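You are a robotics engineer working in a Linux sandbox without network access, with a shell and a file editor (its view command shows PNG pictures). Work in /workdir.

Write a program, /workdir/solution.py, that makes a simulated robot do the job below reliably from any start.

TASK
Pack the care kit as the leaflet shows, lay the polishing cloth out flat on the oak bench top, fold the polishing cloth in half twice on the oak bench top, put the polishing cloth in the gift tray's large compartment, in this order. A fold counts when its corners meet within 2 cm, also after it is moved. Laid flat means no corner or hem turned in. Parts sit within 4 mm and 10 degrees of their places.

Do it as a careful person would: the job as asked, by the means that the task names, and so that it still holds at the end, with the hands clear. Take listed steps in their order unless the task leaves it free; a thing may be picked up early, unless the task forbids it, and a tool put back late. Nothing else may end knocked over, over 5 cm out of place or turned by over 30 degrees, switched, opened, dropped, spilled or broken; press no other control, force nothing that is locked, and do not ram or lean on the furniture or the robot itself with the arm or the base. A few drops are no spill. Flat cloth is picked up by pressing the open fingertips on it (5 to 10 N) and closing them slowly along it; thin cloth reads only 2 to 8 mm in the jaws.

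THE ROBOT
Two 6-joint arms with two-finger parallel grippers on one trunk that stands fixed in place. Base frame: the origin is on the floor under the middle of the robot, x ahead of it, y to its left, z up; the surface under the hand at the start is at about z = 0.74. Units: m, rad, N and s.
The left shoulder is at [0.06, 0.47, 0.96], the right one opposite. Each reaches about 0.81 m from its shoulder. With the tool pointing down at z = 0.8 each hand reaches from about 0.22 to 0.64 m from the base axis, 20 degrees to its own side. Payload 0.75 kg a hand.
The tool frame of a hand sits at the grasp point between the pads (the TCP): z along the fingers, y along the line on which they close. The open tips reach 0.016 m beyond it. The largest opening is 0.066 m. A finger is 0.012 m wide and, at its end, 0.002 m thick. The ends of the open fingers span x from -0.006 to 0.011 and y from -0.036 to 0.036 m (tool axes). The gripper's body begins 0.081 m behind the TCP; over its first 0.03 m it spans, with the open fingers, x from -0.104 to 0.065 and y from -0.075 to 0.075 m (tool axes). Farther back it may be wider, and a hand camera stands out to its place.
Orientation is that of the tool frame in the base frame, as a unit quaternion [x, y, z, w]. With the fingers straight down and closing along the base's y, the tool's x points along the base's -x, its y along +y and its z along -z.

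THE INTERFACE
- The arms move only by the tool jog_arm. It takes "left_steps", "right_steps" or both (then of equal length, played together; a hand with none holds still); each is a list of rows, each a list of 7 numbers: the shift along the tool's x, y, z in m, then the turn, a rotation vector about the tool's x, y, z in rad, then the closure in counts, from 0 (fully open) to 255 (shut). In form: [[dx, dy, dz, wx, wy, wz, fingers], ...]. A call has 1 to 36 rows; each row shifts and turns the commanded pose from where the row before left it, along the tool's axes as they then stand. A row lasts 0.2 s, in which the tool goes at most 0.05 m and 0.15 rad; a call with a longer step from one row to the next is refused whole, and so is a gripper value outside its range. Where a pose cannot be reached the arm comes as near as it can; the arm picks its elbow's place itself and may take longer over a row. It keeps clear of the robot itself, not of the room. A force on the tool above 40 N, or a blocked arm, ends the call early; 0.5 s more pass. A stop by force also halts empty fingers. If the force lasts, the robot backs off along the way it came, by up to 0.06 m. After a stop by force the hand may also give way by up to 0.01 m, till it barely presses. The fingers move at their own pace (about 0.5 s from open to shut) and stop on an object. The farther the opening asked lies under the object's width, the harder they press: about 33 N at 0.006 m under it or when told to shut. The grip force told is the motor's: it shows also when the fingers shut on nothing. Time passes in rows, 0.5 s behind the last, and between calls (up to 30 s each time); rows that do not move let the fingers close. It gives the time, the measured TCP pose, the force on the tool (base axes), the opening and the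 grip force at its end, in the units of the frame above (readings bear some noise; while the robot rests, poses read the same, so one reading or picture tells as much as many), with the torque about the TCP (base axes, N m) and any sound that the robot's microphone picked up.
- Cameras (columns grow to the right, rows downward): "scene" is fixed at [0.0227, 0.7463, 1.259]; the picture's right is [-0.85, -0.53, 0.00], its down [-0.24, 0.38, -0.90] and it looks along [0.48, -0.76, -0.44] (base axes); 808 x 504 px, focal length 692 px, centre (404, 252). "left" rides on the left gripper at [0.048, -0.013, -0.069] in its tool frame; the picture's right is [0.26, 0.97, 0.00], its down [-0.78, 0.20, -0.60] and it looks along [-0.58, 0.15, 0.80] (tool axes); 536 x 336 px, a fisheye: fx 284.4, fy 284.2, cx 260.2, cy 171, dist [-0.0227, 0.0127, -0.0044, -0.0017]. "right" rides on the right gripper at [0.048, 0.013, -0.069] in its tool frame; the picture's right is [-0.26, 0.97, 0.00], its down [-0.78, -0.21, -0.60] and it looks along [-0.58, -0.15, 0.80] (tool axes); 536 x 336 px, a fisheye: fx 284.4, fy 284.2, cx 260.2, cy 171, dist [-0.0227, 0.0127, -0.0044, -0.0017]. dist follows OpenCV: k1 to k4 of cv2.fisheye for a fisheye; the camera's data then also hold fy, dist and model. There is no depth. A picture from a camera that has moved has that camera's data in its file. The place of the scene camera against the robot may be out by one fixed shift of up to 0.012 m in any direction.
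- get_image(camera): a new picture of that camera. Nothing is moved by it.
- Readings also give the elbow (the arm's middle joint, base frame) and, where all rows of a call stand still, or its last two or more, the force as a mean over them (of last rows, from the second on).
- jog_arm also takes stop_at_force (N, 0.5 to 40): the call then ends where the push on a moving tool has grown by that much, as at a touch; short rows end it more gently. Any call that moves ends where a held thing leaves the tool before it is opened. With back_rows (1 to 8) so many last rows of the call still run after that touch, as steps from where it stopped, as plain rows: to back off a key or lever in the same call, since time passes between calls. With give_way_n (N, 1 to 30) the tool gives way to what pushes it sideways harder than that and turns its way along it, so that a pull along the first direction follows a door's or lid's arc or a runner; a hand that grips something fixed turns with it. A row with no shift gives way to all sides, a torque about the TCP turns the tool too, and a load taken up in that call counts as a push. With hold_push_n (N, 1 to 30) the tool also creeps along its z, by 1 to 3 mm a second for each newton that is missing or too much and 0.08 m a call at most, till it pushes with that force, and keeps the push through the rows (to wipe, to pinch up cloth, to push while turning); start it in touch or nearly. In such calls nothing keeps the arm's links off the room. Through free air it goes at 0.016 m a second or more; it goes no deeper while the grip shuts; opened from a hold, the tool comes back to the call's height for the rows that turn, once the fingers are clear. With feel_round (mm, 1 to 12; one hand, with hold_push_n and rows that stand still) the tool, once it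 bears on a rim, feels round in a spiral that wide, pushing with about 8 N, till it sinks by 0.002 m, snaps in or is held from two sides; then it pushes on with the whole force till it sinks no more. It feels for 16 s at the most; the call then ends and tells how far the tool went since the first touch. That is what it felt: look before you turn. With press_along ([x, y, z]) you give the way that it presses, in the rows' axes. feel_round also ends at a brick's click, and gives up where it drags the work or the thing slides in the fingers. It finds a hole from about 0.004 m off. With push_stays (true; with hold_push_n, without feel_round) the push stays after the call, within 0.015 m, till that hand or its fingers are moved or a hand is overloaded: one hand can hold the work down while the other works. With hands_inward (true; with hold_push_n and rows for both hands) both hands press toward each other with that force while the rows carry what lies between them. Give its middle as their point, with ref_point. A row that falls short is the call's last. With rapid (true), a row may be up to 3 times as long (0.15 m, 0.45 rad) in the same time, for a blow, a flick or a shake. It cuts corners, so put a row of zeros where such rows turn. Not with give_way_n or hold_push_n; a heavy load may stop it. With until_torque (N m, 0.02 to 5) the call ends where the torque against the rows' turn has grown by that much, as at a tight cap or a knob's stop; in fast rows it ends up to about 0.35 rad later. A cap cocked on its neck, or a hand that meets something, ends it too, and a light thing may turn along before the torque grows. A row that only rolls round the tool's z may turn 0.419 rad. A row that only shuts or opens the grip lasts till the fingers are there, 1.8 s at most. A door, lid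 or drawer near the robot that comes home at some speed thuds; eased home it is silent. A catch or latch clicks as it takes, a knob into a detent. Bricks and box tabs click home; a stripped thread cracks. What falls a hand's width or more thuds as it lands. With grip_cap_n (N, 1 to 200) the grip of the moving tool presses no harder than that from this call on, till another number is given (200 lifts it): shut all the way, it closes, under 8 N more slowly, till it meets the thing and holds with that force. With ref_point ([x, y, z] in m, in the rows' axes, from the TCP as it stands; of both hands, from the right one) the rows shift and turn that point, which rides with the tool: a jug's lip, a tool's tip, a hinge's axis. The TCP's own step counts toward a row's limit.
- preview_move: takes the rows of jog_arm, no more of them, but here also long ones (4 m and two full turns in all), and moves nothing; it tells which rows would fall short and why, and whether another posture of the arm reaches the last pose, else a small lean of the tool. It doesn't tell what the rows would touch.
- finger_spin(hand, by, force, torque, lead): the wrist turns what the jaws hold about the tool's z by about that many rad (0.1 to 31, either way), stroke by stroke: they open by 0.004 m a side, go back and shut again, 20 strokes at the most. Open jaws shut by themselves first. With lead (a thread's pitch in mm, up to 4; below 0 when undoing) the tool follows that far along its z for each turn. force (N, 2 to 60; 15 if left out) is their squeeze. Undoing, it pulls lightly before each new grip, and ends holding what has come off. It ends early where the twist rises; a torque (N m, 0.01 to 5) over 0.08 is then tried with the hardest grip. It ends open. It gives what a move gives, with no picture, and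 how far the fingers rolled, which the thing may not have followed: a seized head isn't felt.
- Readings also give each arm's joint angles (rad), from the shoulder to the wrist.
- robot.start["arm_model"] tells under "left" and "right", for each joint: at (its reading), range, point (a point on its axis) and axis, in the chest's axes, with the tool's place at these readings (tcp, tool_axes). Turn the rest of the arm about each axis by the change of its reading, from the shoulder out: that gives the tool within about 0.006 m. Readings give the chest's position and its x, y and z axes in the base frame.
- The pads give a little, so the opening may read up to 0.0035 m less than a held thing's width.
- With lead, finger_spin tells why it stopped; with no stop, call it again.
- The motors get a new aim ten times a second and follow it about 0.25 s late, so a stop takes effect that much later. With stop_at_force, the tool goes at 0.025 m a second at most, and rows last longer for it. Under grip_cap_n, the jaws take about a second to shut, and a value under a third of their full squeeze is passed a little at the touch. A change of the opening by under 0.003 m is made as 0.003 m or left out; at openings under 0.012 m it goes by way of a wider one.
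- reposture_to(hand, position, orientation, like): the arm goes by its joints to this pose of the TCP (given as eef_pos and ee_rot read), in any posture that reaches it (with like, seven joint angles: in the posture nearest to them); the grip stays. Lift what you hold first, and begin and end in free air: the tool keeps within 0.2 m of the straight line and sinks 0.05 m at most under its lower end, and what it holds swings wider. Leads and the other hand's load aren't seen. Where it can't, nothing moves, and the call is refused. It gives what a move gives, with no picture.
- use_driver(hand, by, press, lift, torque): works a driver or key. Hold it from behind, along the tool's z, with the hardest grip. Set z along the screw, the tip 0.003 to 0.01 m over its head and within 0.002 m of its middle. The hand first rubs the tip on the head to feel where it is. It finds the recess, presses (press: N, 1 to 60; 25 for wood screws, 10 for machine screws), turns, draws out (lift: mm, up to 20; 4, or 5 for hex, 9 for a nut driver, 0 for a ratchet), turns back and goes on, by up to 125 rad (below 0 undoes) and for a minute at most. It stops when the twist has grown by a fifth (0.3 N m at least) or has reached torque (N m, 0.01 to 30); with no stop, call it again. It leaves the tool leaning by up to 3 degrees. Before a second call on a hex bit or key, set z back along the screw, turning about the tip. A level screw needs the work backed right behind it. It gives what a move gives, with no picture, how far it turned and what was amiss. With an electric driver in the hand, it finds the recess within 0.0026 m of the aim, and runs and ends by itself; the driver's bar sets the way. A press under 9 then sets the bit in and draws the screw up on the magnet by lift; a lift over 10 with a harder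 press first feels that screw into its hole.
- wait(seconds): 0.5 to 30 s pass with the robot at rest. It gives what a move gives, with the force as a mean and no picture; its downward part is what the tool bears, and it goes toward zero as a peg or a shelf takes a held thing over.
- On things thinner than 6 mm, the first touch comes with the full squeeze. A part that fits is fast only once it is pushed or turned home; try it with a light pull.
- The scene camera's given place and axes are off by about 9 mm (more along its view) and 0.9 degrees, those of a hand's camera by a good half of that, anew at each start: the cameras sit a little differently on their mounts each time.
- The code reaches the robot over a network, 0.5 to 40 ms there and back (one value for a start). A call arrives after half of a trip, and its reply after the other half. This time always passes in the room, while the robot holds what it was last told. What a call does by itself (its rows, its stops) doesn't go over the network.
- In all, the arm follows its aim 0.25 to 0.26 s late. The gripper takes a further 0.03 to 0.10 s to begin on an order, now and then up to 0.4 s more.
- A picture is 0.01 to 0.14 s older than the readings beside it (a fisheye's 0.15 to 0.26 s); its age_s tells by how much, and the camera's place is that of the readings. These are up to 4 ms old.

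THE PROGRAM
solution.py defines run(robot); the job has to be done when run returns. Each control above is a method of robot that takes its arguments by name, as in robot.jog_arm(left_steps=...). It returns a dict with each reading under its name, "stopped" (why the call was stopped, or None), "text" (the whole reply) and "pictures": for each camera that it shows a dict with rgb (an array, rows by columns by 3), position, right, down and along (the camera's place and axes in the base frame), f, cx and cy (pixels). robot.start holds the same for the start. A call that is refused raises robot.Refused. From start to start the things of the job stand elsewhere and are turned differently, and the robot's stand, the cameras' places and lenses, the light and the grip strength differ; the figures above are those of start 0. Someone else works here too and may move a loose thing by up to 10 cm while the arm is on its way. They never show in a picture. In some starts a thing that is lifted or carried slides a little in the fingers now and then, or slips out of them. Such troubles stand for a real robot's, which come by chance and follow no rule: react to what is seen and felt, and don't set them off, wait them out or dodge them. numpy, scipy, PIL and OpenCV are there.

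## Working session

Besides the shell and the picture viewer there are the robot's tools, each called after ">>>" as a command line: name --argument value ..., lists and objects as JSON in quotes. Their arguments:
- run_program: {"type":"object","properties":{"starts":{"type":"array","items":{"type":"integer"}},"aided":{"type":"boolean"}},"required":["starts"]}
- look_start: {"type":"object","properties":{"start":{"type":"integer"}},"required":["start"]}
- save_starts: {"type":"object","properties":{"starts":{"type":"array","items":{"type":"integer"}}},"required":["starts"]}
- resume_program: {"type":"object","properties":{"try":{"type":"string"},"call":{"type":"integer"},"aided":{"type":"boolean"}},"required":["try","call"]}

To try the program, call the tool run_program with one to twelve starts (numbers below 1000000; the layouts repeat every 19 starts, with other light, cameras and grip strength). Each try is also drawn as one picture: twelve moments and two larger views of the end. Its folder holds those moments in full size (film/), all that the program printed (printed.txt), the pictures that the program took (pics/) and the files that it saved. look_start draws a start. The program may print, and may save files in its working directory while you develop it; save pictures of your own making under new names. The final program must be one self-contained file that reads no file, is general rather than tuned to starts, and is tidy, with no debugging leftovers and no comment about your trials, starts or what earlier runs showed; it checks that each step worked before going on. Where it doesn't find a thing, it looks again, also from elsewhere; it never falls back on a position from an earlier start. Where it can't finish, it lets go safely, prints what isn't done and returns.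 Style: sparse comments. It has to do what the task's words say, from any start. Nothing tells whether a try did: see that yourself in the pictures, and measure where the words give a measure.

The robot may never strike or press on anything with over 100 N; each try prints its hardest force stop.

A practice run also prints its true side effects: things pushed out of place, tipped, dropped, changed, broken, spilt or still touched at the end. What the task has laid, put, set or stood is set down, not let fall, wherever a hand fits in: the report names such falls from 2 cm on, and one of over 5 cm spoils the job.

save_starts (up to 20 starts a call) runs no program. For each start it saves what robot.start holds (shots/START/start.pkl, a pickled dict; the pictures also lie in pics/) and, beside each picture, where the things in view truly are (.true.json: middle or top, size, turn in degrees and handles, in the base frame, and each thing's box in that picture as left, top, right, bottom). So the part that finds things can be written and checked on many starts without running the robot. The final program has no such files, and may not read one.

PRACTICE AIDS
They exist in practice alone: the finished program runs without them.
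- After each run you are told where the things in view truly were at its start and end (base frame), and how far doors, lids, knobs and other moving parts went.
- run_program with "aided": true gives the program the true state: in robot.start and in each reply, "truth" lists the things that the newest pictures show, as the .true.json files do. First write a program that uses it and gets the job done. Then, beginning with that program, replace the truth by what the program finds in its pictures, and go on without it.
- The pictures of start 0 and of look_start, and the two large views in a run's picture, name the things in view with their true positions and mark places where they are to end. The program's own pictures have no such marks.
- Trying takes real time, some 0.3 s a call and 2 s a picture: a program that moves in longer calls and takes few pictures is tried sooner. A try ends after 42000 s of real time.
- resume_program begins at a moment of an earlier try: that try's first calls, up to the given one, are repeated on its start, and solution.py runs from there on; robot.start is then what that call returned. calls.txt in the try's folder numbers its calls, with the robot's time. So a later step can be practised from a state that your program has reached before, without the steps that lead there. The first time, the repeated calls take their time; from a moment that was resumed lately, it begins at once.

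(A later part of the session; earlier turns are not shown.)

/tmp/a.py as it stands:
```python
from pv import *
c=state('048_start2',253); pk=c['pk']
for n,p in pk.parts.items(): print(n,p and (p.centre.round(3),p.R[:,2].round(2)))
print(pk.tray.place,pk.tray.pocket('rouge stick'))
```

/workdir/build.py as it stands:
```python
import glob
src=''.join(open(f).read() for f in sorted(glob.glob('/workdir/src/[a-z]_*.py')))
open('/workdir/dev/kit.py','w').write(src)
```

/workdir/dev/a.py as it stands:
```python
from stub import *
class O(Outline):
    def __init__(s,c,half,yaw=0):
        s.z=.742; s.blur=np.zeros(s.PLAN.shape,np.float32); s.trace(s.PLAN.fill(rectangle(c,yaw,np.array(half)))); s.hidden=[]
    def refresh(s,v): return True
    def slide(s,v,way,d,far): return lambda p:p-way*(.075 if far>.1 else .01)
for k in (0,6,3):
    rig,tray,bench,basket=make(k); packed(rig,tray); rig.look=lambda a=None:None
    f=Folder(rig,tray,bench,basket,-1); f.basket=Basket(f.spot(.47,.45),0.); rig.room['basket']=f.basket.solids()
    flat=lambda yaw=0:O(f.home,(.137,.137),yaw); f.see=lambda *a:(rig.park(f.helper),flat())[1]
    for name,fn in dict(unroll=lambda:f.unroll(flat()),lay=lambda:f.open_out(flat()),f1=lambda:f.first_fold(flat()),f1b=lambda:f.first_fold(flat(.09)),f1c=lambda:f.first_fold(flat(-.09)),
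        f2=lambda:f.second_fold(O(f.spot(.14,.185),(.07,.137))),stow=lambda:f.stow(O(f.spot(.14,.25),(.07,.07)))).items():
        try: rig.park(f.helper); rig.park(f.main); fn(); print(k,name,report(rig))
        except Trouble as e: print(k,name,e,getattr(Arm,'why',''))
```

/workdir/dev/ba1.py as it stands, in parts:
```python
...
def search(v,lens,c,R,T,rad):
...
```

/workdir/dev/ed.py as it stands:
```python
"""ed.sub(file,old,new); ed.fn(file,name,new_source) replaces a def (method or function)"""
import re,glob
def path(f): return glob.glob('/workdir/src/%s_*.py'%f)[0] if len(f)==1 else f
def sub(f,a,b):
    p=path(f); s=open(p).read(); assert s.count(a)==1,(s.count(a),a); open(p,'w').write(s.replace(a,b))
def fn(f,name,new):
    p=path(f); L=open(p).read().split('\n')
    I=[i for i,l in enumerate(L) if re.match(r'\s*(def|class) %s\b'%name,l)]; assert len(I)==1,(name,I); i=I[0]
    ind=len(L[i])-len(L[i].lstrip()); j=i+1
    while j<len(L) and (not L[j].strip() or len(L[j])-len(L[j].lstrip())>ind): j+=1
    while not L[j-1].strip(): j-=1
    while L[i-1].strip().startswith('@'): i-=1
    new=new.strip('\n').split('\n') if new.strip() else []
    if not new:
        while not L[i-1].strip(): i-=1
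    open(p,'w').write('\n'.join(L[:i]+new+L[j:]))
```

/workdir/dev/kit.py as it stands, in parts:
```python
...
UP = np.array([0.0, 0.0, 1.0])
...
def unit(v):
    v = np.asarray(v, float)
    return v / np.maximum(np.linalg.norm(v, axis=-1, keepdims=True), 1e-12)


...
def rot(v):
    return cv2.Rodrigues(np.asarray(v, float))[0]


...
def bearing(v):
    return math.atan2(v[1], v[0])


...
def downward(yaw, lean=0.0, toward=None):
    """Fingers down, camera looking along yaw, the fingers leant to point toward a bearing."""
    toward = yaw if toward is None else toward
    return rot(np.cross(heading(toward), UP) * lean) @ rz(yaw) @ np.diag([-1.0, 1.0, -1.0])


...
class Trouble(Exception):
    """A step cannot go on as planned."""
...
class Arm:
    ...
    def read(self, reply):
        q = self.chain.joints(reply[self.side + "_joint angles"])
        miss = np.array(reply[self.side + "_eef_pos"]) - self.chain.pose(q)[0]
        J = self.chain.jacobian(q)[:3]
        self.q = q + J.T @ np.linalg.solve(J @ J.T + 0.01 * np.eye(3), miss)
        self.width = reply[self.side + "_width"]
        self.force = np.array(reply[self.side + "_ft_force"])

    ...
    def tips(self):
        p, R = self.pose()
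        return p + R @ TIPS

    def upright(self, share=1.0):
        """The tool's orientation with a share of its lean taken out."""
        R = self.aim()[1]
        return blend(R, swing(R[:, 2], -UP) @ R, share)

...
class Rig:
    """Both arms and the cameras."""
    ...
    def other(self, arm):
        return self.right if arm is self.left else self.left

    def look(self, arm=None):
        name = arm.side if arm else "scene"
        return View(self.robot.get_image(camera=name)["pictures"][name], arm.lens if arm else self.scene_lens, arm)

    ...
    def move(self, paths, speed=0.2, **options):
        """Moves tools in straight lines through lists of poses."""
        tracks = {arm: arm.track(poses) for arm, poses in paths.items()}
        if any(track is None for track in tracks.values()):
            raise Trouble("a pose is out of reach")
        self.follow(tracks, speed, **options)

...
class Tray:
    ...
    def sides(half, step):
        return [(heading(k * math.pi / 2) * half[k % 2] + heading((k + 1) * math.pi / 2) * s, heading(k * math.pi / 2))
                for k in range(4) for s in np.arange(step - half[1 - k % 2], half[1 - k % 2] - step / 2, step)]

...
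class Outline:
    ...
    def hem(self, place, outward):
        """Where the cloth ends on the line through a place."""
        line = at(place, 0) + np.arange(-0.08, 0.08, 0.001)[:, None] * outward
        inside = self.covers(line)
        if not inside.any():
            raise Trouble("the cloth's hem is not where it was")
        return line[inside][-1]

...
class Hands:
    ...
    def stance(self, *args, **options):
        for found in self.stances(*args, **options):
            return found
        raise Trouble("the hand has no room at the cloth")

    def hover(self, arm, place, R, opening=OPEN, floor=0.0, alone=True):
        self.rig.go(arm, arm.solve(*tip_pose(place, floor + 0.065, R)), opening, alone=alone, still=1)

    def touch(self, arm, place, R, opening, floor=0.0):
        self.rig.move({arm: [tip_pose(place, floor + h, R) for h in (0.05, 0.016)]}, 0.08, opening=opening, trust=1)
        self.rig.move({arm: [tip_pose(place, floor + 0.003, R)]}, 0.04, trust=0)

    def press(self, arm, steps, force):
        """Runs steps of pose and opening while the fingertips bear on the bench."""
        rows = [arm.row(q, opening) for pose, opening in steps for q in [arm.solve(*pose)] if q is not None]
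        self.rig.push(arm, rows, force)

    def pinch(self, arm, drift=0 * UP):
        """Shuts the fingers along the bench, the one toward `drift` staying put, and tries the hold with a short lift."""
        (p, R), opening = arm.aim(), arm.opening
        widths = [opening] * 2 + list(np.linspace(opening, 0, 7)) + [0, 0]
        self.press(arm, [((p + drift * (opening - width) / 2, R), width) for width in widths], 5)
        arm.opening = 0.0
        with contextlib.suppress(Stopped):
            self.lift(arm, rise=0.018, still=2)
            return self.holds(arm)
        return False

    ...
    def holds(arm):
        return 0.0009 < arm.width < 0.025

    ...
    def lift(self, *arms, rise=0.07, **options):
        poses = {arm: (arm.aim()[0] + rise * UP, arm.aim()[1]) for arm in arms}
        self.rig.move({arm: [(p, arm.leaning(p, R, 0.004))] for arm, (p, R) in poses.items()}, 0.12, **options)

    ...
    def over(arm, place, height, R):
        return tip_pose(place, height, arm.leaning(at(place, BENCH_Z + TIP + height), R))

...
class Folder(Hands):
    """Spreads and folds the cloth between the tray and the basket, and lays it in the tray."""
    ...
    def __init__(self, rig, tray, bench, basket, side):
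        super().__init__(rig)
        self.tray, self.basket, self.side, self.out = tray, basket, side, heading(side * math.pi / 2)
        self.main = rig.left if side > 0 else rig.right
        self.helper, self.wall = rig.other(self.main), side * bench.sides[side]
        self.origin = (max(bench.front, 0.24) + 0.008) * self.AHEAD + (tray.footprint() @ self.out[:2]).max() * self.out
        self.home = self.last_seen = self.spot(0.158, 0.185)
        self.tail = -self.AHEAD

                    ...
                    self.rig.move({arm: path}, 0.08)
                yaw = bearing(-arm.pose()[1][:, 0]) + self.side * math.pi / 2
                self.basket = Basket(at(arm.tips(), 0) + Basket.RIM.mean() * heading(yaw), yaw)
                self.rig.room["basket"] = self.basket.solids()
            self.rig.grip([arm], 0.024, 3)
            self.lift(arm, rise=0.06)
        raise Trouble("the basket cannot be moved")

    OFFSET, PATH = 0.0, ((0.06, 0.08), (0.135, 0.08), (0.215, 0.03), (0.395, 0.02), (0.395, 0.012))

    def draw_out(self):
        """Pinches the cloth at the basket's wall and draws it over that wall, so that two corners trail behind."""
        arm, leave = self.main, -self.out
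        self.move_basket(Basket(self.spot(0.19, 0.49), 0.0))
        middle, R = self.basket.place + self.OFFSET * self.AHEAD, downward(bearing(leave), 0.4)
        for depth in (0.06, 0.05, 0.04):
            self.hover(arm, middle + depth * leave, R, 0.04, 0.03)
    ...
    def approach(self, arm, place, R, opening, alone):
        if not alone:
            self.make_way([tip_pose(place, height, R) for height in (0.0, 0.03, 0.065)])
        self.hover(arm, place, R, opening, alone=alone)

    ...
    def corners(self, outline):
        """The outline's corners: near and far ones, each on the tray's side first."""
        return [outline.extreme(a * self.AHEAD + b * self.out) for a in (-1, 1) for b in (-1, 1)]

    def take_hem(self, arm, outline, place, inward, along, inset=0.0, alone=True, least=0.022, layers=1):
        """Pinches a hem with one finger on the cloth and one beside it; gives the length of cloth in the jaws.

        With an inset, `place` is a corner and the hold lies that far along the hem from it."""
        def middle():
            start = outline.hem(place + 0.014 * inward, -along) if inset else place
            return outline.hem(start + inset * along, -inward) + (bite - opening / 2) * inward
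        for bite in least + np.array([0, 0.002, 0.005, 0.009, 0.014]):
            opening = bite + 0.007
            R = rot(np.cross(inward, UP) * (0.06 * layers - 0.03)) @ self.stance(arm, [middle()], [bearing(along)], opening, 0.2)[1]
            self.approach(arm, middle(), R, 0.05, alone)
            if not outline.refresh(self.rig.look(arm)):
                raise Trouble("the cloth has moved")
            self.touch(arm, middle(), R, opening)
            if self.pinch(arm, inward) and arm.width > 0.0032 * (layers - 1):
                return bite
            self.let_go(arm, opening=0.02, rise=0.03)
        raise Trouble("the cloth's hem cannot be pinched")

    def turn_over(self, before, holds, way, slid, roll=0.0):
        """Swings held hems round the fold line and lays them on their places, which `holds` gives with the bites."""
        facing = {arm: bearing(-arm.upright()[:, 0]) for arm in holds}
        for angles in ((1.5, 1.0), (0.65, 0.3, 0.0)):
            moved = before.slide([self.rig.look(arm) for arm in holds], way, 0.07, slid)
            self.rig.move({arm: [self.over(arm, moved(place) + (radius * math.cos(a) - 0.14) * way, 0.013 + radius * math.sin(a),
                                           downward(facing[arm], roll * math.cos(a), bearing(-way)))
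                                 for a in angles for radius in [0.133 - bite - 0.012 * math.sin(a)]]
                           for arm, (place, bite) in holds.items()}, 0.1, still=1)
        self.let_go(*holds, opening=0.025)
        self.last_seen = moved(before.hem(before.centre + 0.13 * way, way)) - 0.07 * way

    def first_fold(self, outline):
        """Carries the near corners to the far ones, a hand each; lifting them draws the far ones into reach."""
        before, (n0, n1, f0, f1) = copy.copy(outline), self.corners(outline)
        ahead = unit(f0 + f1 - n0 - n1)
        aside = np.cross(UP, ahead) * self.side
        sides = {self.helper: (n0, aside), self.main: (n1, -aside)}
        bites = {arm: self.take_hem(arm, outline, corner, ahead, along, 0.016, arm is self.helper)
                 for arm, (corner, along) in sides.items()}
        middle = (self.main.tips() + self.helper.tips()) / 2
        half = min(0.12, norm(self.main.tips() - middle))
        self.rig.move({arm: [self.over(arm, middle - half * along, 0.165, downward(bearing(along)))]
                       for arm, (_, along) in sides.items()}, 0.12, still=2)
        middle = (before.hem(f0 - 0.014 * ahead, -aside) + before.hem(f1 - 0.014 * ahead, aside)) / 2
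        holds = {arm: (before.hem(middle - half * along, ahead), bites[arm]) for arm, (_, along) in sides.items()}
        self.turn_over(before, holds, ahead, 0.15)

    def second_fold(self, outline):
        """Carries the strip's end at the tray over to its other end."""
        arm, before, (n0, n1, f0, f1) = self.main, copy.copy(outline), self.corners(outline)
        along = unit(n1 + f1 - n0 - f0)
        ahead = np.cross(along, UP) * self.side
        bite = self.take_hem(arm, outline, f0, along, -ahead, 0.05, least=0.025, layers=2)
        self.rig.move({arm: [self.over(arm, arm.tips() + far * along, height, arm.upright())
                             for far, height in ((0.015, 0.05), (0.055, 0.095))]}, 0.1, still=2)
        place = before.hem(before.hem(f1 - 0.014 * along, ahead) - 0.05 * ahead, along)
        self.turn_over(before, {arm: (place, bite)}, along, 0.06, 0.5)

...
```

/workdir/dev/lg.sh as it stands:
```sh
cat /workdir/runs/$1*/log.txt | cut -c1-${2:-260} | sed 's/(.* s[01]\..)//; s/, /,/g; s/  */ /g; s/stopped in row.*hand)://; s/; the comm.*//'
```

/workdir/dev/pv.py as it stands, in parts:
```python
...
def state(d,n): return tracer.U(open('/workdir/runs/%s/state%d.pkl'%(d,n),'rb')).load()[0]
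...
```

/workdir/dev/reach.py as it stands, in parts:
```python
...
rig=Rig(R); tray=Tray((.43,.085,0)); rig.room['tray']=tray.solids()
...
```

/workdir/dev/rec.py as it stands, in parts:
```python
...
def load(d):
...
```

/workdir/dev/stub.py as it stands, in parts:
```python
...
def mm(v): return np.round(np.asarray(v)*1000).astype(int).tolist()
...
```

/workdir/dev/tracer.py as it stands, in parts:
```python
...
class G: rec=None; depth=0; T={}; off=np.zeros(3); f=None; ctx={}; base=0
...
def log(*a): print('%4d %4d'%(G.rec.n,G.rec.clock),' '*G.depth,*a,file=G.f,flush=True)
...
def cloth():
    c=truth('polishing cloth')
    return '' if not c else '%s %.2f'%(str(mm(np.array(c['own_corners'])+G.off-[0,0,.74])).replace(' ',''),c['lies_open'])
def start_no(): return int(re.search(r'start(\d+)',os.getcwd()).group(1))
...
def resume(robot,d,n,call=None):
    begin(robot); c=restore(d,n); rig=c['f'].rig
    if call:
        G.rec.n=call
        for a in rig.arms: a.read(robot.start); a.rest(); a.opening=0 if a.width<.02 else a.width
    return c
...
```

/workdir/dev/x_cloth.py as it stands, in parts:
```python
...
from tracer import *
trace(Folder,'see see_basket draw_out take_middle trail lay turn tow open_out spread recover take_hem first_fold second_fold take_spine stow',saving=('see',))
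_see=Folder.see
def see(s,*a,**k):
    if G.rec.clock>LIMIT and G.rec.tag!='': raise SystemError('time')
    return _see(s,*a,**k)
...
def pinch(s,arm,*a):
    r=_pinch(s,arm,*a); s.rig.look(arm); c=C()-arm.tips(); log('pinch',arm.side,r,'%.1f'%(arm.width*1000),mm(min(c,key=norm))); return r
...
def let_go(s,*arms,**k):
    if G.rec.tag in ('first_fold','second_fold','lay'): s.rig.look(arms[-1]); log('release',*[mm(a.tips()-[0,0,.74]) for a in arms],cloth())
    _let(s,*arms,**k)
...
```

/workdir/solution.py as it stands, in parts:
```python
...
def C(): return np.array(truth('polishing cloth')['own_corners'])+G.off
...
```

View /workdir/tmp/m.png

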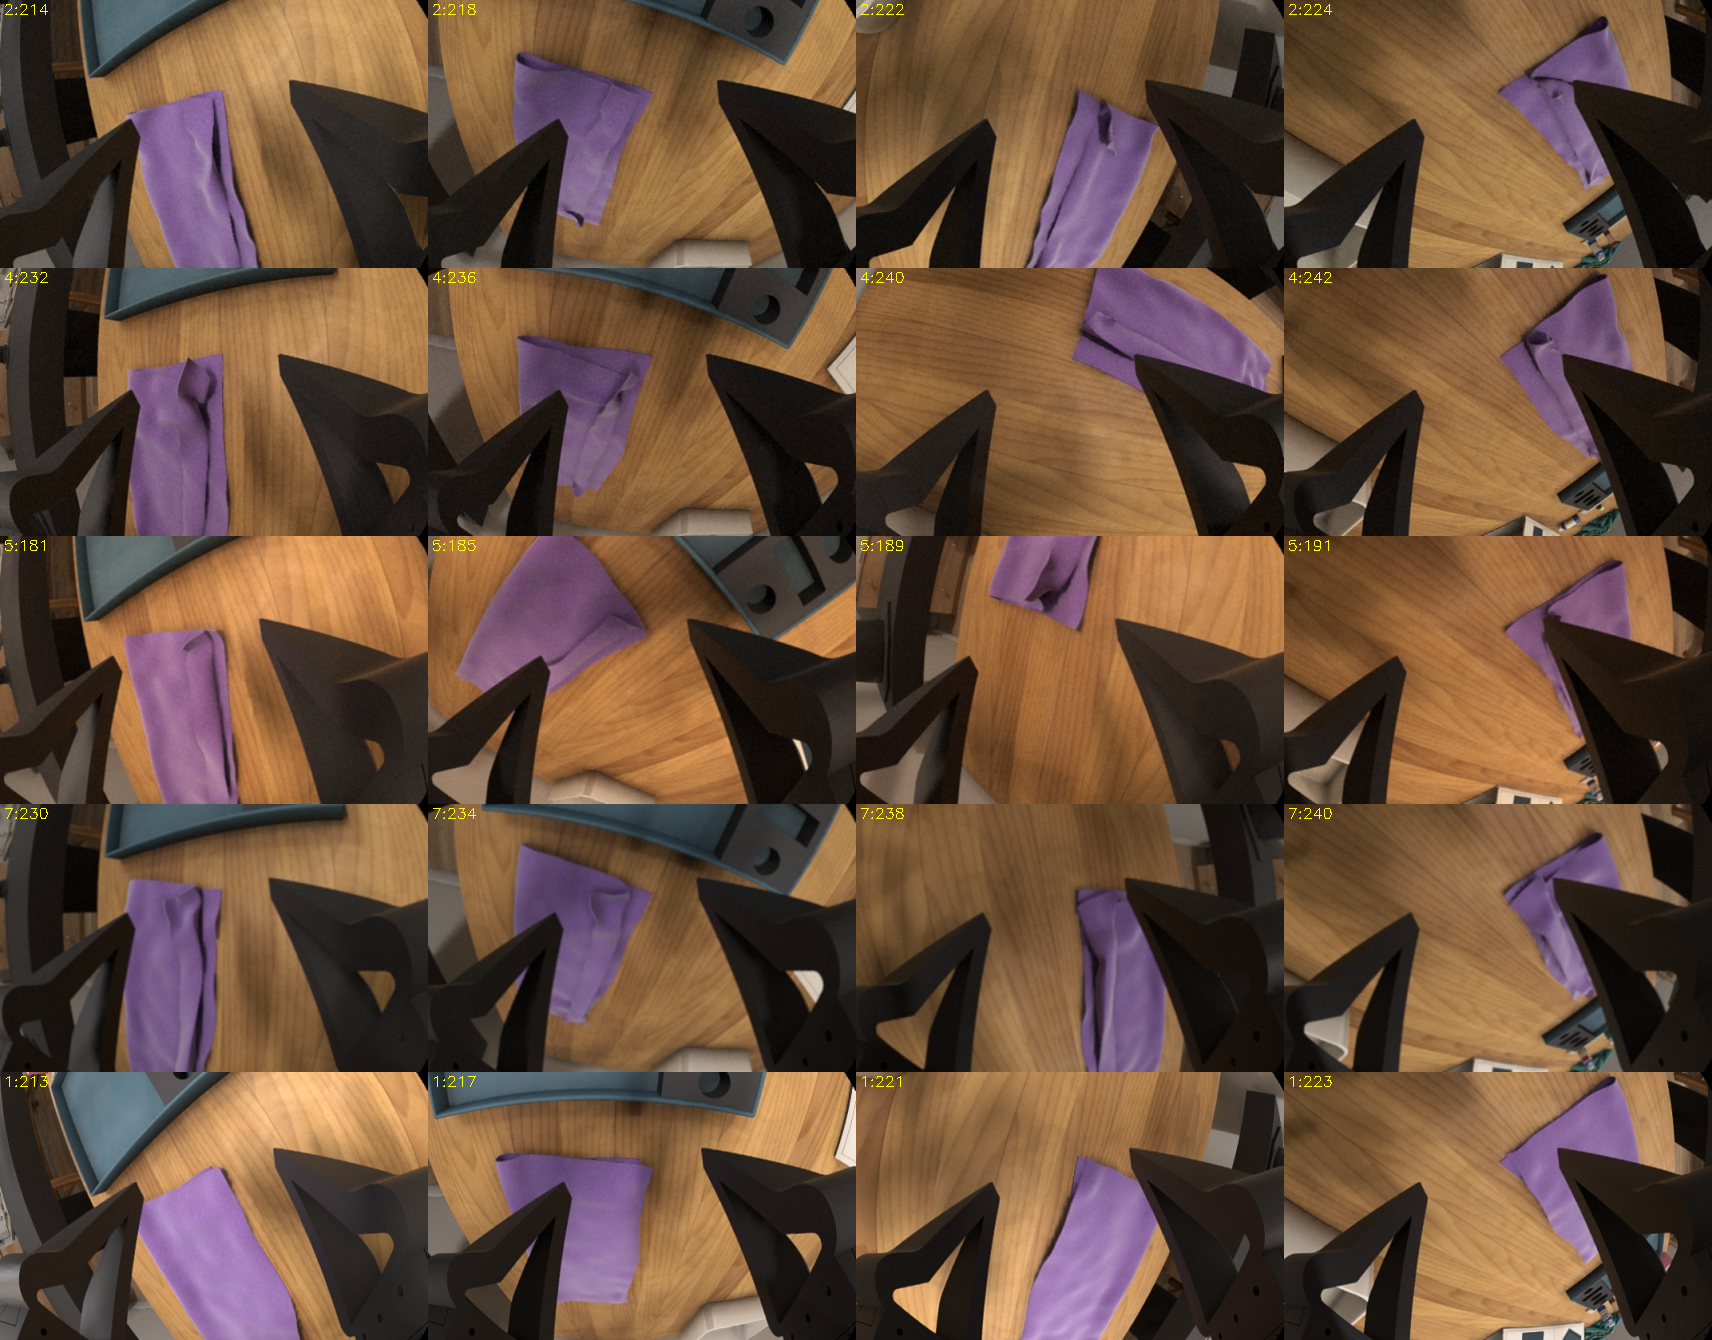

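```bash
cd /workdir/dev && cat > e.py <<'EOF'
from ed import *
fn('l','take_hem','''
    def take_hem(self, arm, outline, place, inward, along, inset=0.0, alone=True, least=0.022, beyond=0.007, yaw=None):
        """Pinches a hem, the outer finger starting `beyond` it; gives the length of cloth taken up.

        With an inset, `place` is a corner and the hold lies that far along the hem from it."""
        def middle():
            start = outline.hem(place + 0.014 * inward, -along) if inset else place
            return outline.hem(start + inset * along, -inward) + (bite - opening / 2) * inward
        for bite in least + np.array([0, 0.002, 0.005, 0.009, 0.014]):
            opening = bite + beyond
            _, R = self.stance(arm, [middle()], [bearing(along) if yaw is None else yaw], opening, 0.2)
            R = rot(np.cross(inward, UP) * 0.03) @ R
            self.approach(arm, middle(), R, 0.05, alone)
            if not outline.refresh(self.rig.look(arm)):
                raise Trouble("the cloth has moved")
            self.touch(arm, middle(), R, opening)
            if self.pinch(arm, inward):
                return bite
            self.let_go(arm, opening=0.02, rise=0.03)
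        raise Trouble("the cloth's hem cannot be pinched")
''')
fn('l','turn_over','''
    def turn_over(self, before, holds, way, slid, height):
        """Swings held hems round the fold line to the places that `holds` gives with the bites, and strokes them out."""
        facing = {arm: arm.upright() for arm in holds}
        for angles in ((1.5, 1.0), (0.65, 0.3, 0.0)):
            moved = before.slide([self.rig.look(arm) for arm in holds], way, 0.07, slid)
            self.rig.move({arm: [self.over(arm, moved(place) + (radius * math.cos(a) - 0.14) * way,
                                           height + 0.003 + radius * math.sin(a), facing[arm])
                                 for a in angles for radius in [0.133 - bite - 0.012 * math.sin(a)]]
                           for arm, (place, bite) in holds.items()}, 0.1, still=1)
        self.rig.grip(list(holds), 0.02, 2)
        strokes = {arm: [self.over(arm, arm.tips() + far * way, height, facing[arm]) for far in (0.008, bite + 0.025)]
                   for arm, (_, bite) in holds.items()}
        self.rig.move({arm: [(p + 0.01 * abs(R[2, 1]) * UP, R) for p, R in poses] for arm, poses in strokes.items()}, 0.05)
        self.lift(*holds)
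        self.last_seen = moved(before.hem(before.centre + 0.13 * way, way)) - 0.07 * way
''')
sub('l','self.turn_over(before, holds, ahead, 0.15)','self.turn_over(before, holds, ahead, 0.16, 0.007)')
sub('l','middle - half * along, 0.165,','middle - half * along, 0.18,')
sub('l','f0, along, -ahead, 0.05, least=0.025, layers=2)','f0, along, -ahead, self.INSET, least=self.LEAST, beyond=self.BEYOND, yaw=bearing(ahead))')
sub('l','- 0.05 * ahead, along)','- self.INSET * ahead, along)')
sub('l','along, 0.06, 0.5)','along, 0.06, 0.011)')
sub('l','((0.015, 0.05), (0.055, 0.095))','((0.015, 0.05), (0.05, 0.085))')
sub('l','    OFFSET, PATH =','    INSET, LEAST, BEYOND = 0.045, 0.038, -0.008\n    OFFSET, PATH =')
EOF
python3 e.py && cd .. && python3 build.py && cd dev && python3 a.py; cat > x_c.py <<'EOF'
exec(open('/workdir/dev/x_cloth.py').read().split('PATHS=')[0]); LIMIT=5000
import glob
def at_state(robot,run):
    d='%s_start%d'%(run,start_no()); t=robot.start['clock']
    calls=[l.split() for l in open('/workdir/runs/%s/calls.txt'%d)]
    N=[int(re.search(r'state(\d+)',p).group(1)) for p in glob.glob('/workdir/runs/%s/state*.pkl'%d)]
    q=np.array(robot.start['right_joint angles'])
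    from rec import load
    n=min(((abs(r.get('clock',-99)-t),n) for n,_,_,r,_ in load('/workdir/runs/'+d) if n in N))[1]
    return resume(robot,d,n)
_grip=Rig.grip
def grip(s,arms,*a,**k):
    if G.rec.tag in ('first_fold','second_fold'): s.look(arms[-1]); log('release',*[mm(x.tips()-[0,0,.74]) for x in arms],cloth())
    _grip(s,arms,*a,**k)
Rig.grip=grip
@guarded
def run(robot):
    f=at_state(robot,'065')['f']
    f.first_fold(f.see())
    f.second_fold(f.see(.3))
    f.see(.25)
EOF
cp x_c.py ../solution.py; cd ..; for k in 0 1 2 3 4 5 7 8 9; do echo -n "$k: "; grep -B1 "spread@" runs/065_start$k/log.txt | head -1 | grep -o "see@[0-9]*"; done
```

```text
0 unroll {}
0 lay {}
0 f1 {}
0 f1b {}
0 f1c a pose is out of reach ('left', 1, [508, -99, 763], 'from', array([-0.93,  1.09,  0.9 , -0.07,  0.54,  0.69]), 'to', None)
0 f2 {}
0 stow {'tray': 3}
6 unroll {}
6 lay {}
6 f1 {'parts': -6}
6 f1b {'parts': -1}
6 f1c {'tray': 0, 'parts': -10}
6 f2 {}
6 stow {'tray': 5}
3 unroll {'walls': -6}
3 lay {}
3 f1 {}
3 f1b {}
3 f1c a pose is out of reach ('left', 1, [487, -94, 767], 'from', array([-0.99,  1.1 ,  0.87,  0.09,  0.55,  0.7 ]), 'to', None)
3 f2 {}
3 stow {'tray': 4}
0: see@214
1: see@172
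2: see@173
3: see@270
4: see@190
5: see@140
7: see@187
8: see@137
9: see@164
```

```bash
cd /workdir/dev && cat > e.py <<'EOF'
from ed import *
sub('l','self.helper, self.wall = rig.other(self.main), side * bench.sides[side]','self.helper, self.wall, self.front = rig.other(self.main), side * bench.sides[side], bench.front')
sub('l','''        self.rig.move({arm: [self.over(arm, middle - half * along, 0.18, downward(bearing(along)))]
                       for''','''        back = (self.front + 0.025 - middle @ self.AHEAD) * ahead
        self.rig.move({arm: [self.over(arm, middle - half * along + share * back, height, downward(bearing(along)))
                             for share, height in ((0, 0.1), (1, 0.175))]
                       for''')
sub('l','ahead, 0.16, 0.007','ahead, 0.2, 0.007')
EOF
python3 e.py && cd .. && python3 build.py && cd dev && sed -i 's/(.075 if far>.1 else .01)/(.09+.245-bench.front if far>.1 else .01)/' a.py && python3 a.py; sed -i "s/    f.first_fold(f.see())/    f.front=f.origin[0]-.008; f.first_fold(f.see())/" x_c.py; cp x_c.py ../solution.py
```

```text
0 unroll {}
0 lay {}
0 f1 {}
0 f1b {}
0 f1c {'tray': 4}
0 f2 {}
0 stow {'tray': 3}
6 unroll {}
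6 lay {}
6 f1 {}
6 f1b {}
6 f1c {'apart': 6}
6 f2 {}
6 stow {'tray': 5}
3 unroll {'walls': -6}
3 lay {}
3 f1 {}
3 f1b {}
3 f1c {}
3 f2 {}
3 stow {'tray': 4}
```

>>> resume_program --try "065_start5" --call 140 --aided true

```text
start 5: the program ran to its end; ended at 382 s after 60 calls; force stops 0; side effects: care basket was pushed out of place; picture: runs/066_start5/film.png
truly, at the start (base frame, m): silver dip jar middle [0.326, 0.266, 0.772], turned 96.0 degrees; gem wash bottle middle [0.583, 0.298, 0.786], turned 19.0 degrees; rouge stick middle [0.394, 0.249, 0.78], turned 176.0 degrees; polish stick middle [0.406, 0.348, 0.75], turned 2.0 degrees; buffing block middle [0.524, 0.285, 0.771], turned 37.0 degrees; polishing cloth middle [0.583, -0.443, 0.759], its own corners [[0.709, -0.42, 0.781], [0.555, -0.325, 0.745], [0.458, -0.453, 0.745], [0.619, -0.54, 0.747]], 41% lying open; oak bench top top [0.645, 0.085, 0.74], turned -90.0 degrees; gift tray's large compartment top [0.396, 0.085, 0.745], turned -90.0 degrees; care goods board middle [0.453, 0.269, 0.744], turned -88.0 degrees; gift tray middle [0.43, 0.085, 0.753], turned -90.0 degrees; care kit leaflet middle [0.785, 0.101, 0.873], turned -94.0 degrees
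truly, at the end (base frame, m): silver dip jar middle [0.326, 0.266, 0.772], turned 96.0 degrees; gem wash bottle middle [0.583, 0.298, 0.786], turned 19.0 degrees; rouge stick middle [0.394, 0.249, 0.78], turned 176.0 degrees; polish stick middle [0.406, 0.348, 0.75], turned 2.0 degrees; buffing block middle [0.524, 0.285, 0.771], turned 37.0 degrees; polishing cloth middle [0.382, -0.249, 0.747], its own corners [[0.424, -0.363, 0.745], [0.47, -0.113, 0.749], [0.413, -0.344, 0.754], [0.413, -0.361, 0.743]], 38% lying open; oak bench top top [0.645, 0.085, 0.74], turned -90.0 degrees; gift tray's large compartment top [0.396, 0.085, 0.745], turned -90.0 degrees; care goods board middle [0.453, 0.269, 0.744], turned -88.0 degrees; gift tray middle [0.43, 0.085, 0.753], turned -90.0 degrees; teal t-shirt middle [0.627, 0.63, 0.766], its own corners (two of the hem, then the upper outer ends) [[0.604, 0.685, 0.746], [0.651, 0.66, 0.742], [0.593, 0.621, 0.741], [0.773, 0.632, 0.747]], the middle of its top edge [0.665, 0.591, 0.742], 20% lying open
```

>>> resume_program --try "065_start2" --call 173 --aided true

```text
start 2: the program ran to its end; ended at 424 s after 69 calls; force stops 0; side effects: care basket was pushed out of place; picture: runs/067_start2/film.png
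truly, at the start (base frame, m): silver dip jar middle [0.404, 0.24, 0.772], turned 163.0 degrees; gem wash bottle middle [0.562, 0.265, 0.786], turned -90.0 degrees; rouge stick middle [0.507, 0.265, 0.78], turned -90.0 degrees; polish stick middle [0.352, 0.351, 0.75], turned -180.0 degrees; buffing block middle [0.305, 0.242, 0.771], turned -4.0 degrees; polishing cloth middle [0.484, -0.341, 0.759], its own corners [[0.559, -0.238, 0.781], [0.382, -0.275, 0.745], [0.4, -0.434, 0.745], [0.576, -0.387, 0.747]], 41% lying open; oak bench top top [0.645, 0.085, 0.74], turned -90.0 degrees; gift tray's large compartment top [0.396, 0.085, 0.745], turned -90.0 degrees; gift tray middle [0.43, 0.085, 0.753], turned -90.0 degrees; care goods board middle [0.44, 0.265, 0.744], turned -90.0 degrees; small basket middle [0.48, -0.34, 0.77], turned -84.0 degrees
truly, at the end (base frame, m): silver dip jar middle [0.404, 0.24, 0.772], turned 163.0 degrees; gem wash bottle middle [0.562, 0.265, 0.786], turned -90.0 degrees; rouge stick middle [0.507, 0.265, 0.78], turned -90.0 degrees; polish stick middle [0.352, 0.351, 0.75], turned -180.0 degrees; buffing block middle [0.305, 0.242, 0.771], turned -4.0 degrees; polishing cloth middle [0.362, -0.303, 0.749], its own corners [[0.4, -0.406, 0.742], [0.399, -0.385, 0.752], [0.368, -0.35, 0.769], [0.437, -0.182, 0.742]], 31% lying open; oak bench top top [0.645, 0.085, 0.74], turned -90.0 degrees; gift tray's large compartment top [0.396, 0.085, 0.745], turned -90.0 degrees; care goods board middle [0.44, 0.265, 0.744], turned -90.0 degrees; gift tray middle [0.43, 0.085, 0.753], turned -90.0 degrees; teal t-shirt middle [0.627, 0.63, 0.766], its own corners (two of the hem, then the upper outer ends) [[0.604, 0.685, 0.746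], [0.651, 0.66, 0.742], [0.593, 0.621, 0.741], [0.773, 0.632, 0.747]], the middle of its top edge [0.665, 0.591, 0.742], 20% lying open
```

```bash
cd /workdir; sh dev/lg.sh '06[67]' | grep -v take_hem
```

```text
 146 303 see@140 share 0.95 c[417,-222] short 14 w30.4/65.6 [[555,-370,6],[568,-104,11],[294,-76,1],[281,-353,4]] 1.00
 153 316 pinch left True 1.2 [2,8,-3]
 160 328 pinch right True 1.6 [0,-15,10]
 168 337 release [418,-115,12] [385,-345,7] [[411,-367,5],[437,-100,13],[420,-106,4],[387,-361,17]] 0.50
 171 341 first_fold@146 w20.3/20.0 [[424,-368,5],[472,-103,6],[471,-105,7],[414,-366,3]] 0.52
 178 352 see@171 share 0.49 c[376,-219] short 76 w20.3/65.6 [[424,-368,5],[472,-103,6],[471,-105,7],[414,-366,3]] 0.52
 185 362 pinch right True 1.7 [36,10,-1]
 191 369 release [384,-315,12] [[424,-368,6],[470,-119,9],[426,-329,21],[413,-366,3]] 0.38
 194 373 second_fold@178 w20.3/20.2 [[424,-368,5],[470,-118,9],[413,-349,14],[413,-366,3]] 0.38
 200 382 see@194 share 0.36 c[376,-251] short 151 w20.3/65.5 [[424,-368,5],[470,-118,9],[413,-349,14],[413,-366,3]] 0.38
 179 334 see@173 share 0.93 c[418,-210] short 15 w29.6/65.9 [[560,-352,5],[293,-342,1],[289,-72,1],[564,-86,1]] 0.96
 186 347 pinch left True 2.0 [-1,19,4]
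 193 360 pinch right True 2.0 [1,-5,-2]
 201 368 release [386,-117,13] [382,-351,10] [[412,-376,6],[383,-356,7],[383,-96,13],[423,-114,1]] 0.47
 204 373 first_fold@179 w20.3/20.3 [[408,-384,3],[402,-365,12],[457,-113,3],[455,-121,1]] 0.49
 211 385 see@204 share 0.46 c[362,-232] short 80 w20.3/65.9 [[408,-384,3],[402,-365,12],[457,-113,3],[455,-121,1]] 0.49
 218 394 pinch right False 0.0 [45,0,-4]
 227 403 pinch right True 2.7 [16,27,12]
 233 410 release [369,-325,12] [[407,-385,3],[404,-364,13],[383,-299,22],[440,-143,7]] 0.33
 236 415 second_fold@211 w20.3/19.9 [[401,-407,2],[400,-386,12],[369,-351,29],[438,-183,2]] 0.31
 242 423 see@236 share 0.29 c[360,-299] short 143 w20.3/65.9 [[401,-407,2],[400,-386,12],[369,-351,29],[438,-183,2]] 0.31
```

```bash
cd /workdir/dev && cat > x_d.py <<'EOF'
exec(open('/workdir/dev/x_c.py').read().split('@guarded')[0])
def trial(f,end,bite,beyond,roll,force,drift,inset=.035):
    rig,arm=f.rig,f.main
    o=f.see(.3); n0,n1,f0,f1=f.corners(o); along=unit(n1+f1-n0-f0); ahead=np.cross(along,UP)*f.side
    inward,place=(along,f0) if end==0 else (-along,f1)
    opening=bite+beyond
    hem=o.hem(o.hem(place+.014*inward,ahead)-inset*ahead,-inward); mid=hem+(bite-opening/2)*inward
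    R=rot(np.cross(inward,UP)*roll)@f.stance(arm,[mid],[bearing(ahead)],opening,.2)[1]
    f.hover(arm,mid,R,opening); f.touch(arm,mid,R,opening)
    p,R=arm.aim(); widths=[opening]*2+list(np.linspace(opening,0,10))+[0,0]
    f.press(arm,[((p+drift*inward*(opening-w)/2,R),w) for w in widths],force); arm.opening=0.
    with contextlib.suppress(Stopped): f.lift(arm,rise=.06,still=2)
    rig.look(arm); c=sorted(C()-arm.tips(),key=norm)[:2]
    log('TRIAL',end,bite,beyond,roll,force,drift,'w%.1f'%(arm.width*1000),mm(c))
    with contextlib.suppress(Stopped): rig.move({arm:[f.over(arm,hem+.01*inward,.012,R)]},.1)
    rig.grip([arm],.02,2)
    rig.move({arm:[f.over(arm,hem-.03*inward,.009,R)]},.05); f.lift(arm)
@guarded
def run(robot):
    f=at_state(robot,'065')['f']
    n=int(open('/workdir/tmp/n').read()); open('/workdir/tmp/n','w').write(str(n+1))
    V=eval(open('/workdir/tmp/v').read())[n]
    for end in (0,1): trial(f,end,*V)
EOF
cp x_d.py ../solution.py; echo 0 > ../tmp/n; echo "[(.05,.007,.03,5,1),(.035,.007,.06,10,0),(.06,-.008,.0,8,0)]" > ../tmp/v
```

```text
(no output)
```

>>> resume_program --try "065_start1" --call 202 --aided true

```text
start 1: the program ran to its end; ended at 443 s after 33 calls; force stops 0; side effects: care basket was pushed out of place; picture: runs/068_start1/film.png
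truly, at the start (base frame, m): silver dip jar middle [0.44, 0.313, 0.769], turned 39.0 degrees; gem wash bottle middle [0.545, 0.292, 0.786], turned 25.0 degrees; rouge stick middle [0.502, 0.267, 0.78], turned -91.0 degrees; polish stick middle [0.381, 0.28, 0.78], turned 82.0 degrees; buffing block middle [0.295, 0.286, 0.771], turned -71.0 degrees; polishing cloth middle [0.577, -0.387, 0.759], its own corners [[0.698, -0.346, 0.781], [0.531, -0.275, 0.745], [0.455, -0.415, 0.745], [0.626, -0.478, 0.747]], 41% lying open; oak bench top top [0.645, 0.085, 0.74], turned -90.0 degrees; gift tray's large compartment top [0.396, 0.085, 0.745], turned -90.0 degrees; gift tray middle [0.43, 0.085, 0.753], turned -90.0 degrees; care goods board middle [0.435, 0.267, 0.744], turned -91.0 degrees; small basket middle [0.574, -0.384, 0.77], turned -119.0 degrees
truly, at the end (base frame, m): silver dip jar middle [0.44, 0.313, 0.769], turned 39.0 degrees; gem wash bottle middle [0.545, 0.292, 0.786], turned 25.0 degrees; rouge stick middle [0.502, 0.267, 0.78], turned -91.0 degrees; polish stick middle [0.381, 0.28, 0.78], turned 82.0 degrees; buffing block middle [0.295, 0.286, 0.771], turned -71.0 degrees; polishing cloth middle [0.43, -0.199, 0.745], its own corners [[0.493, -0.314, 0.741], [0.48, -0.072, 0.744], [0.5, -0.073, 0.745], [0.485, -0.341, 0.741]], 48% lying open; oak bench top top [0.645, 0.085, 0.74], turned -90.0 degrees; gift tray's large compartment top [0.396, 0.085, 0.745], turned -90.0 degrees; small basket middle [0.721, -0.478, 0.77], turned -90.0 degrees; care goods board middle [0.435, 0.267, 0.744], turned -91.0 degrees; gift tray middle [0.43, 0.085, 0.753], turned -90.0 degrees; teal t-shirt middle [0.627, 0.63, 0.766], its own corners (two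 of the hem, then the upper outer ends) [[0.604, 0.685, 0.746], [0.651, 0.66, 0.742], [0.593, 0.621, 0.741], [0.773, 0.632, 0.747]], the middle of its top edge [0.665, 0.591, 0.742], 20% lying open
```

>>> resume_program --try "065_start1" --call 202 --aided true

```text
start 1: the program ran to its end; ended at 438 s after 33 calls; force stops 0; side effects: care basket was pushed out of place; picture: runs/069_start1/film.png
truly, at the start (base frame, m): silver dip jar middle [0.44, 0.313, 0.769], turned 39.0 degrees; gem wash bottle middle [0.545, 0.292, 0.786], turned 25.0 degrees; rouge stick middle [0.502, 0.267, 0.78], turned -91.0 degrees; polish stick middle [0.381, 0.28, 0.78], turned 82.0 degrees; buffing block middle [0.295, 0.286, 0.771], turned -71.0 degrees; polishing cloth middle [0.577, -0.387, 0.759], its own corners [[0.698, -0.346, 0.781], [0.531, -0.275, 0.745], [0.455, -0.415, 0.745], [0.626, -0.478, 0.747]], 41% lying open; oak bench top top [0.645, 0.085, 0.74], turned -90.0 degrees; gift tray's large compartment top [0.396, 0.085, 0.745], turned -90.0 degrees; gift tray middle [0.43, 0.085, 0.753], turned -90.0 degrees; care goods board middle [0.435, 0.267, 0.744], turned -91.0 degrees; small basket middle [0.574, -0.384, 0.77], turned -119.0 degrees
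truly, at the end (base frame, m): silver dip jar middle [0.44, 0.313, 0.769], turned 39.0 degrees; gem wash bottle middle [0.545, 0.292, 0.786], turned 25.0 degrees; rouge stick middle [0.502, 0.267, 0.78], turned -91.0 degrees; polish stick middle [0.381, 0.28, 0.78], turned 82.0 degrees; buffing block middle [0.295, 0.286, 0.771], turned -71.0 degrees; polishing cloth middle [0.428, -0.217, 0.745], its own corners [[0.487, -0.357, 0.747], [0.493, -0.086, 0.743], [0.498, -0.089, 0.751], [0.486, -0.359, 0.76]], 49% lying open; oak bench top top [0.645, 0.085, 0.74], turned -90.0 degrees; gift tray's large compartment top [0.396, 0.085, 0.745], turned -90.0 degrees; small basket middle [0.721, -0.478, 0.77], turned -90.0 degrees; care goods board middle [0.435, 0.267, 0.744], turned -91.0 degrees; gift tray middle [0.43, 0.085, 0.753], turned -90.0 degrees
```

>>> resume_program --try "065_start1" --call 202 --aided true

```text
start 1: the program ran to its end; ended at 447 s after 33 calls; force stops 0; side effects: care basket was pushed out of place; picture: runs/070_start1/film.png
truly, at the start (base frame, m): silver dip jar middle [0.44, 0.313, 0.769], turned 39.0 degrees; gem wash bottle middle [0.545, 0.292, 0.786], turned 25.0 degrees; rouge stick middle [0.502, 0.267, 0.78], turned -91.0 degrees; polish stick middle [0.381, 0.28, 0.78], turned 82.0 degrees; buffing block middle [0.295, 0.286, 0.771], turned -71.0 degrees; polishing cloth middle [0.577, -0.387, 0.759], its own corners [[0.698, -0.346, 0.781], [0.531, -0.275, 0.745], [0.455, -0.415, 0.745], [0.626, -0.478, 0.747]], 41% lying open; oak bench top top [0.645, 0.085, 0.74], turned -90.0 degrees; gift tray's large compartment top [0.396, 0.085, 0.745], turned -90.0 degrees; gift tray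 middle [0.43, 0.085, 0.753], turned -90.0 degrees; care goods board middle [0.435, 0.267, 0.744], turned -91.0 degrees; small basket middle [0.574, -0.384, 0.77], turned -119.0 degrees
truly, at the end (base frame, m): silver dip jar middle [0.44, 0.313, 0.769], turned 39.0 degrees; gem wash bottle middle [0.545, 0.292, 0.786], turned 25.0 degrees; rouge stick middle [0.502, 0.267, 0.78], turned -91.0 degrees; polish stick middle [0.381, 0.28, 0.78], turned 82.0 degrees; buffing block middle [0.295, 0.286, 0.771], turned -71.0 degrees; polishing cloth middle [0.44, -0.218, 0.744], its own corners [[0.516, -0.351, 0.741], [0.499, -0.079, 0.741], [0.513, -0.095, 0.751], [0.497, -0.344, 0.749]], 51% lying open; oak bench top top [0.645, 0.085, 0.74], turned -90.0 degrees; gift tray's large compartment top [0.395, 0.085, 0.745], turned -90.0 degrees; small basket middle [0.721, -0.478, 0.77], turned -90.0 degrees; care goods board middle [0.435, 0.267, 0.744], turned -91.0 degrees; gift tray middle [0.43, 0.085, 0.753], turned -90.0 degrees
```

```bash
cd /workdir; sh dev/lg.sh '0[67][089]_start1' | grep "TRIAL\|EXC"
```

```text
 215 406 TRIAL 0 0.05 0.007 0.03 5 1 w3.5 [[16,2,-5],[33,15,7]]
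 231 437 TRIAL 1 0.05 0.007 0.03 5 1 w3.8 [[28,-12,1],[34,-11,3]]
 215 407 TRIAL 0 0.035 0.007 0.06 10 0 w4.3 [[22,11,-1],[25,7,21]]
 231 431 TRIAL 1 0.035 0.007 0.06 10 0 w8.6 [[18,-3,26],[36,-10,-11]]
 215 408 TRIAL 0 0.06 -0.008 0.0 8 0 w5.7 [[16,20,-1],[33,0,-32]]
 231 440 TRIAL 1 0.06 -0.008 0.0 8 0 w8.1 [[30,-24,-9],[45,-36,-60]]
```

```bash
cd /workdir/dev && cat > e.py <<'EOF'
from ed import *
sub('l','def pinch(self, arm, drift=0 * UP):','def pinch(self, arm, drift=0 * UP, force=5):')
sub('l','list(np.linspace(opening, 0, 7))','list(np.linspace(opening, 0, 2 + round(opening / 0.0055)))')
sub('l','for width in widths], 5)','for width in widths], force)')
sub('l','least=0.022, beyond=0.007, yaw=None):','least=0.022, layers=1, yaw=None):')
sub('l','Pinches a hem, the outer finger starting `beyond` it; gives the length of cloth taken up.','Pinches a hem with one finger on the cloth and one beside it; gives the length of cloth in the jaws.')
sub('l','opening = bite + beyond','opening = bite + 0.007')
sub('l','UP) * 0.03) @ R','UP) * 0.03 * layers) @ R')
sub('l','if self.pinch(arm, inward):','if self.pinch(arm, inward * (layers == 1), 5 * layers):')
sub('l','beyond=self.BEYOND','layers=2')
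sub('l','INSET, LEAST, BEYOND = 0.045, 0.038, -0.008','INSET, LEAST = 0.035, 0.035')
sub('l','along, 0.06, 0.011)','along, 0.08, 0.011)')
sub('l','''[self.over(arm, arm.tips() + far * way, height, facing[arm]) for far in (0.008, bite + 0.025)]
                   for''','''[self.over(arm, arm.tips() + far * way, height + rise, facing[arm])
                         for far, rise in ((0.008, 0), (bite + 0.02, 0.008))] for''')
EOF
python3 e.py && cd .. && python3 build.py && cd dev && cat > x_d.py <<'EOF'
exec(open('/workdir/dev/x_c.py').read().split('@guarded')[0])
@guarded
def run(robot):
    f=at_state(robot,'065')['f']; f.front=f.origin[0]-.008
    n=int(open('/workdir/tmp/n').read()); open('/workdir/tmp/n','w').write(str(n+1))
    Folder.INSET,Folder.LEAST=eval(open('/workdir/tmp/v').read())[n]
    f.second_fold(f.see(.3)); f.see(.22)
EOF
cp x_d.py ../solution.py; echo 0 > ../tmp/n; echo "[(.035,.035),(.05,.028),(.06,.035)]" > ../tmp/v
```

```text
(no output)
```

>>> resume_program --try "065_start1" --call 202 --aided true

```text
start 1: the program ran to its end; ended at 433 s after 29 calls; force stops 0; side effects: care basket was pushed out of place; picture: runs/071_start1/film.png
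truly, at the start (base frame, m): silver dip jar middle [0.44, 0.313, 0.769], turned 39.0 degrees; gem wash bottle middle [0.545, 0.292, 0.786], turned 25.0 degrees; rouge stick middle [0.502, 0.267, 0.78], turned -91.0 degrees; polish stick middle [0.381, 0.28, 0.78], turned 82.0 degrees; buffing block middle [0.295, 0.286, 0.771], turned -71.0 degrees; polishing cloth middle [0.577, -0.387, 0.759], its own corners [[0.698, -0.346, 0.781], [0.531, -0.275, 0.745], [0.455, -0.415, 0.745], [0.626, -0.478, 0.747]], 41% lying open; oak bench top top [0.645, 0.085, 0.74], turned -90.0 degrees; gift tray's large compartment top [0.396, 0.085, 0.745], turned -90.0 degrees; gift tray middle [0.43, 0.085, 0.753], turned -90.0 degrees; care goods board middle [0.435, 0.267, 0.744], turned -91.0 degrees; small basket middle [0.574, -0.384, 0.77], turned -119.0 degrees
truly, at the end (base frame, m): silver dip jar middle [0.44, 0.313, 0.769], turned 39.0 degrees; gem wash bottle middle [0.545, 0.292, 0.786], turned 25.0 degrees; rouge stick middle [0.502, 0.267, 0.78], turned -91.0 degrees; polish stick middle [0.381, 0.28, 0.78], turned 82.0 degrees; buffing block middle [0.295, 0.286, 0.771], turned -71.0 degrees; polishing cloth middle [0.422, -0.268, 0.747], its own corners [[0.488, -0.341, 0.741], [0.468, -0.332, 0.759], [0.477, -0.337, 0.749], [0.48, -0.344, 0.742]], 26% lying open; oak bench top top [0.645, 0.085, 0.74], turned -90.0 degrees; gift tray's large compartment top [0.396, 0.085, 0.745], turned -90.0 degrees; gift tray middle [0.43, 0.085, 0.753], turned -90.0 degrees; care goods board middle [0.435, 0.267, 0.744], turned -91.0 degrees; small basket middle [0.721, -0.478, 0.77], turned -90.0 degrees
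```

>>> resume_program --try "065_start1" --call 202 --aided true

```text
start 1: the program ran to its end; ended at 426 s after 29 calls; force stops 0; side effects: care basket was pushed out of place; picture: runs/072_start1/film.png
truly, at the start (base frame, m): silver dip jar middle [0.44, 0.313, 0.769], turned 39.0 degrees; gem wash bottle middle [0.545, 0.292, 0.786], turned 25.0 degrees; rouge stick middle [0.502, 0.267, 0.78], turned -91.0 degrees; polish stick middle [0.381, 0.28, 0.78], turned 82.0 degrees; buffing block middle [0.295, 0.286, 0.771], turned -71.0 degrees; polishing cloth middle [0.577, -0.387, 0.759], its own corners [[0.698, -0.346, 0.781], [0.531, -0.275, 0.745], [0.455, -0.415, 0.745], [0.626, -0.478, 0.747]], 41% lying open; oak bench top top [0.645, 0.085, 0.74], turned -90.0 degrees; gift tray's large compartment top [0.396, 0.085, 0.745], turned -90.0 degrees; gift tray middle [0.43, 0.085, 0.753], turned -90.0 degrees; care goods board middle [0.435, 0.267, 0.744], turned -91.0 degrees; small basket middle [0.574, -0.384, 0.77], turned -119.0 degrees
truly, at the end (base frame, m): silver dip jar middle [0.44, 0.313, 0.769], turned 39.0 degrees; gem wash bottle middle [0.545, 0.292, 0.786], turned 25.0 degrees; rouge stick middle [0.502, 0.267, 0.78], turned -91.0 degrees; polish stick middle [0.381, 0.28, 0.78], turned 82.0 degrees; buffing block middle [0.295, 0.286, 0.771], turned -71.0 degrees; polishing cloth middle [0.415, -0.277, 0.747], its own corners [[0.482, -0.344, 0.741], [0.463, -0.341, 0.765], [0.475, -0.352, 0.751], [0.474, -0.347, 0.742]], 26% lying open; oak bench top top [0.645, 0.085, 0.74], turned -90.0 degrees; gift tray's large compartment top [0.396, 0.085, 0.745], turned -90.0 degrees; gift tray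 middle [0.43, 0.085, 0.753], turned -90.0 degrees; care goods board middle [0.435, 0.267, 0.744], turned -91.0 degrees; small basket middle [0.721, -0.478, 0.77], turned -90.0 degrees
```

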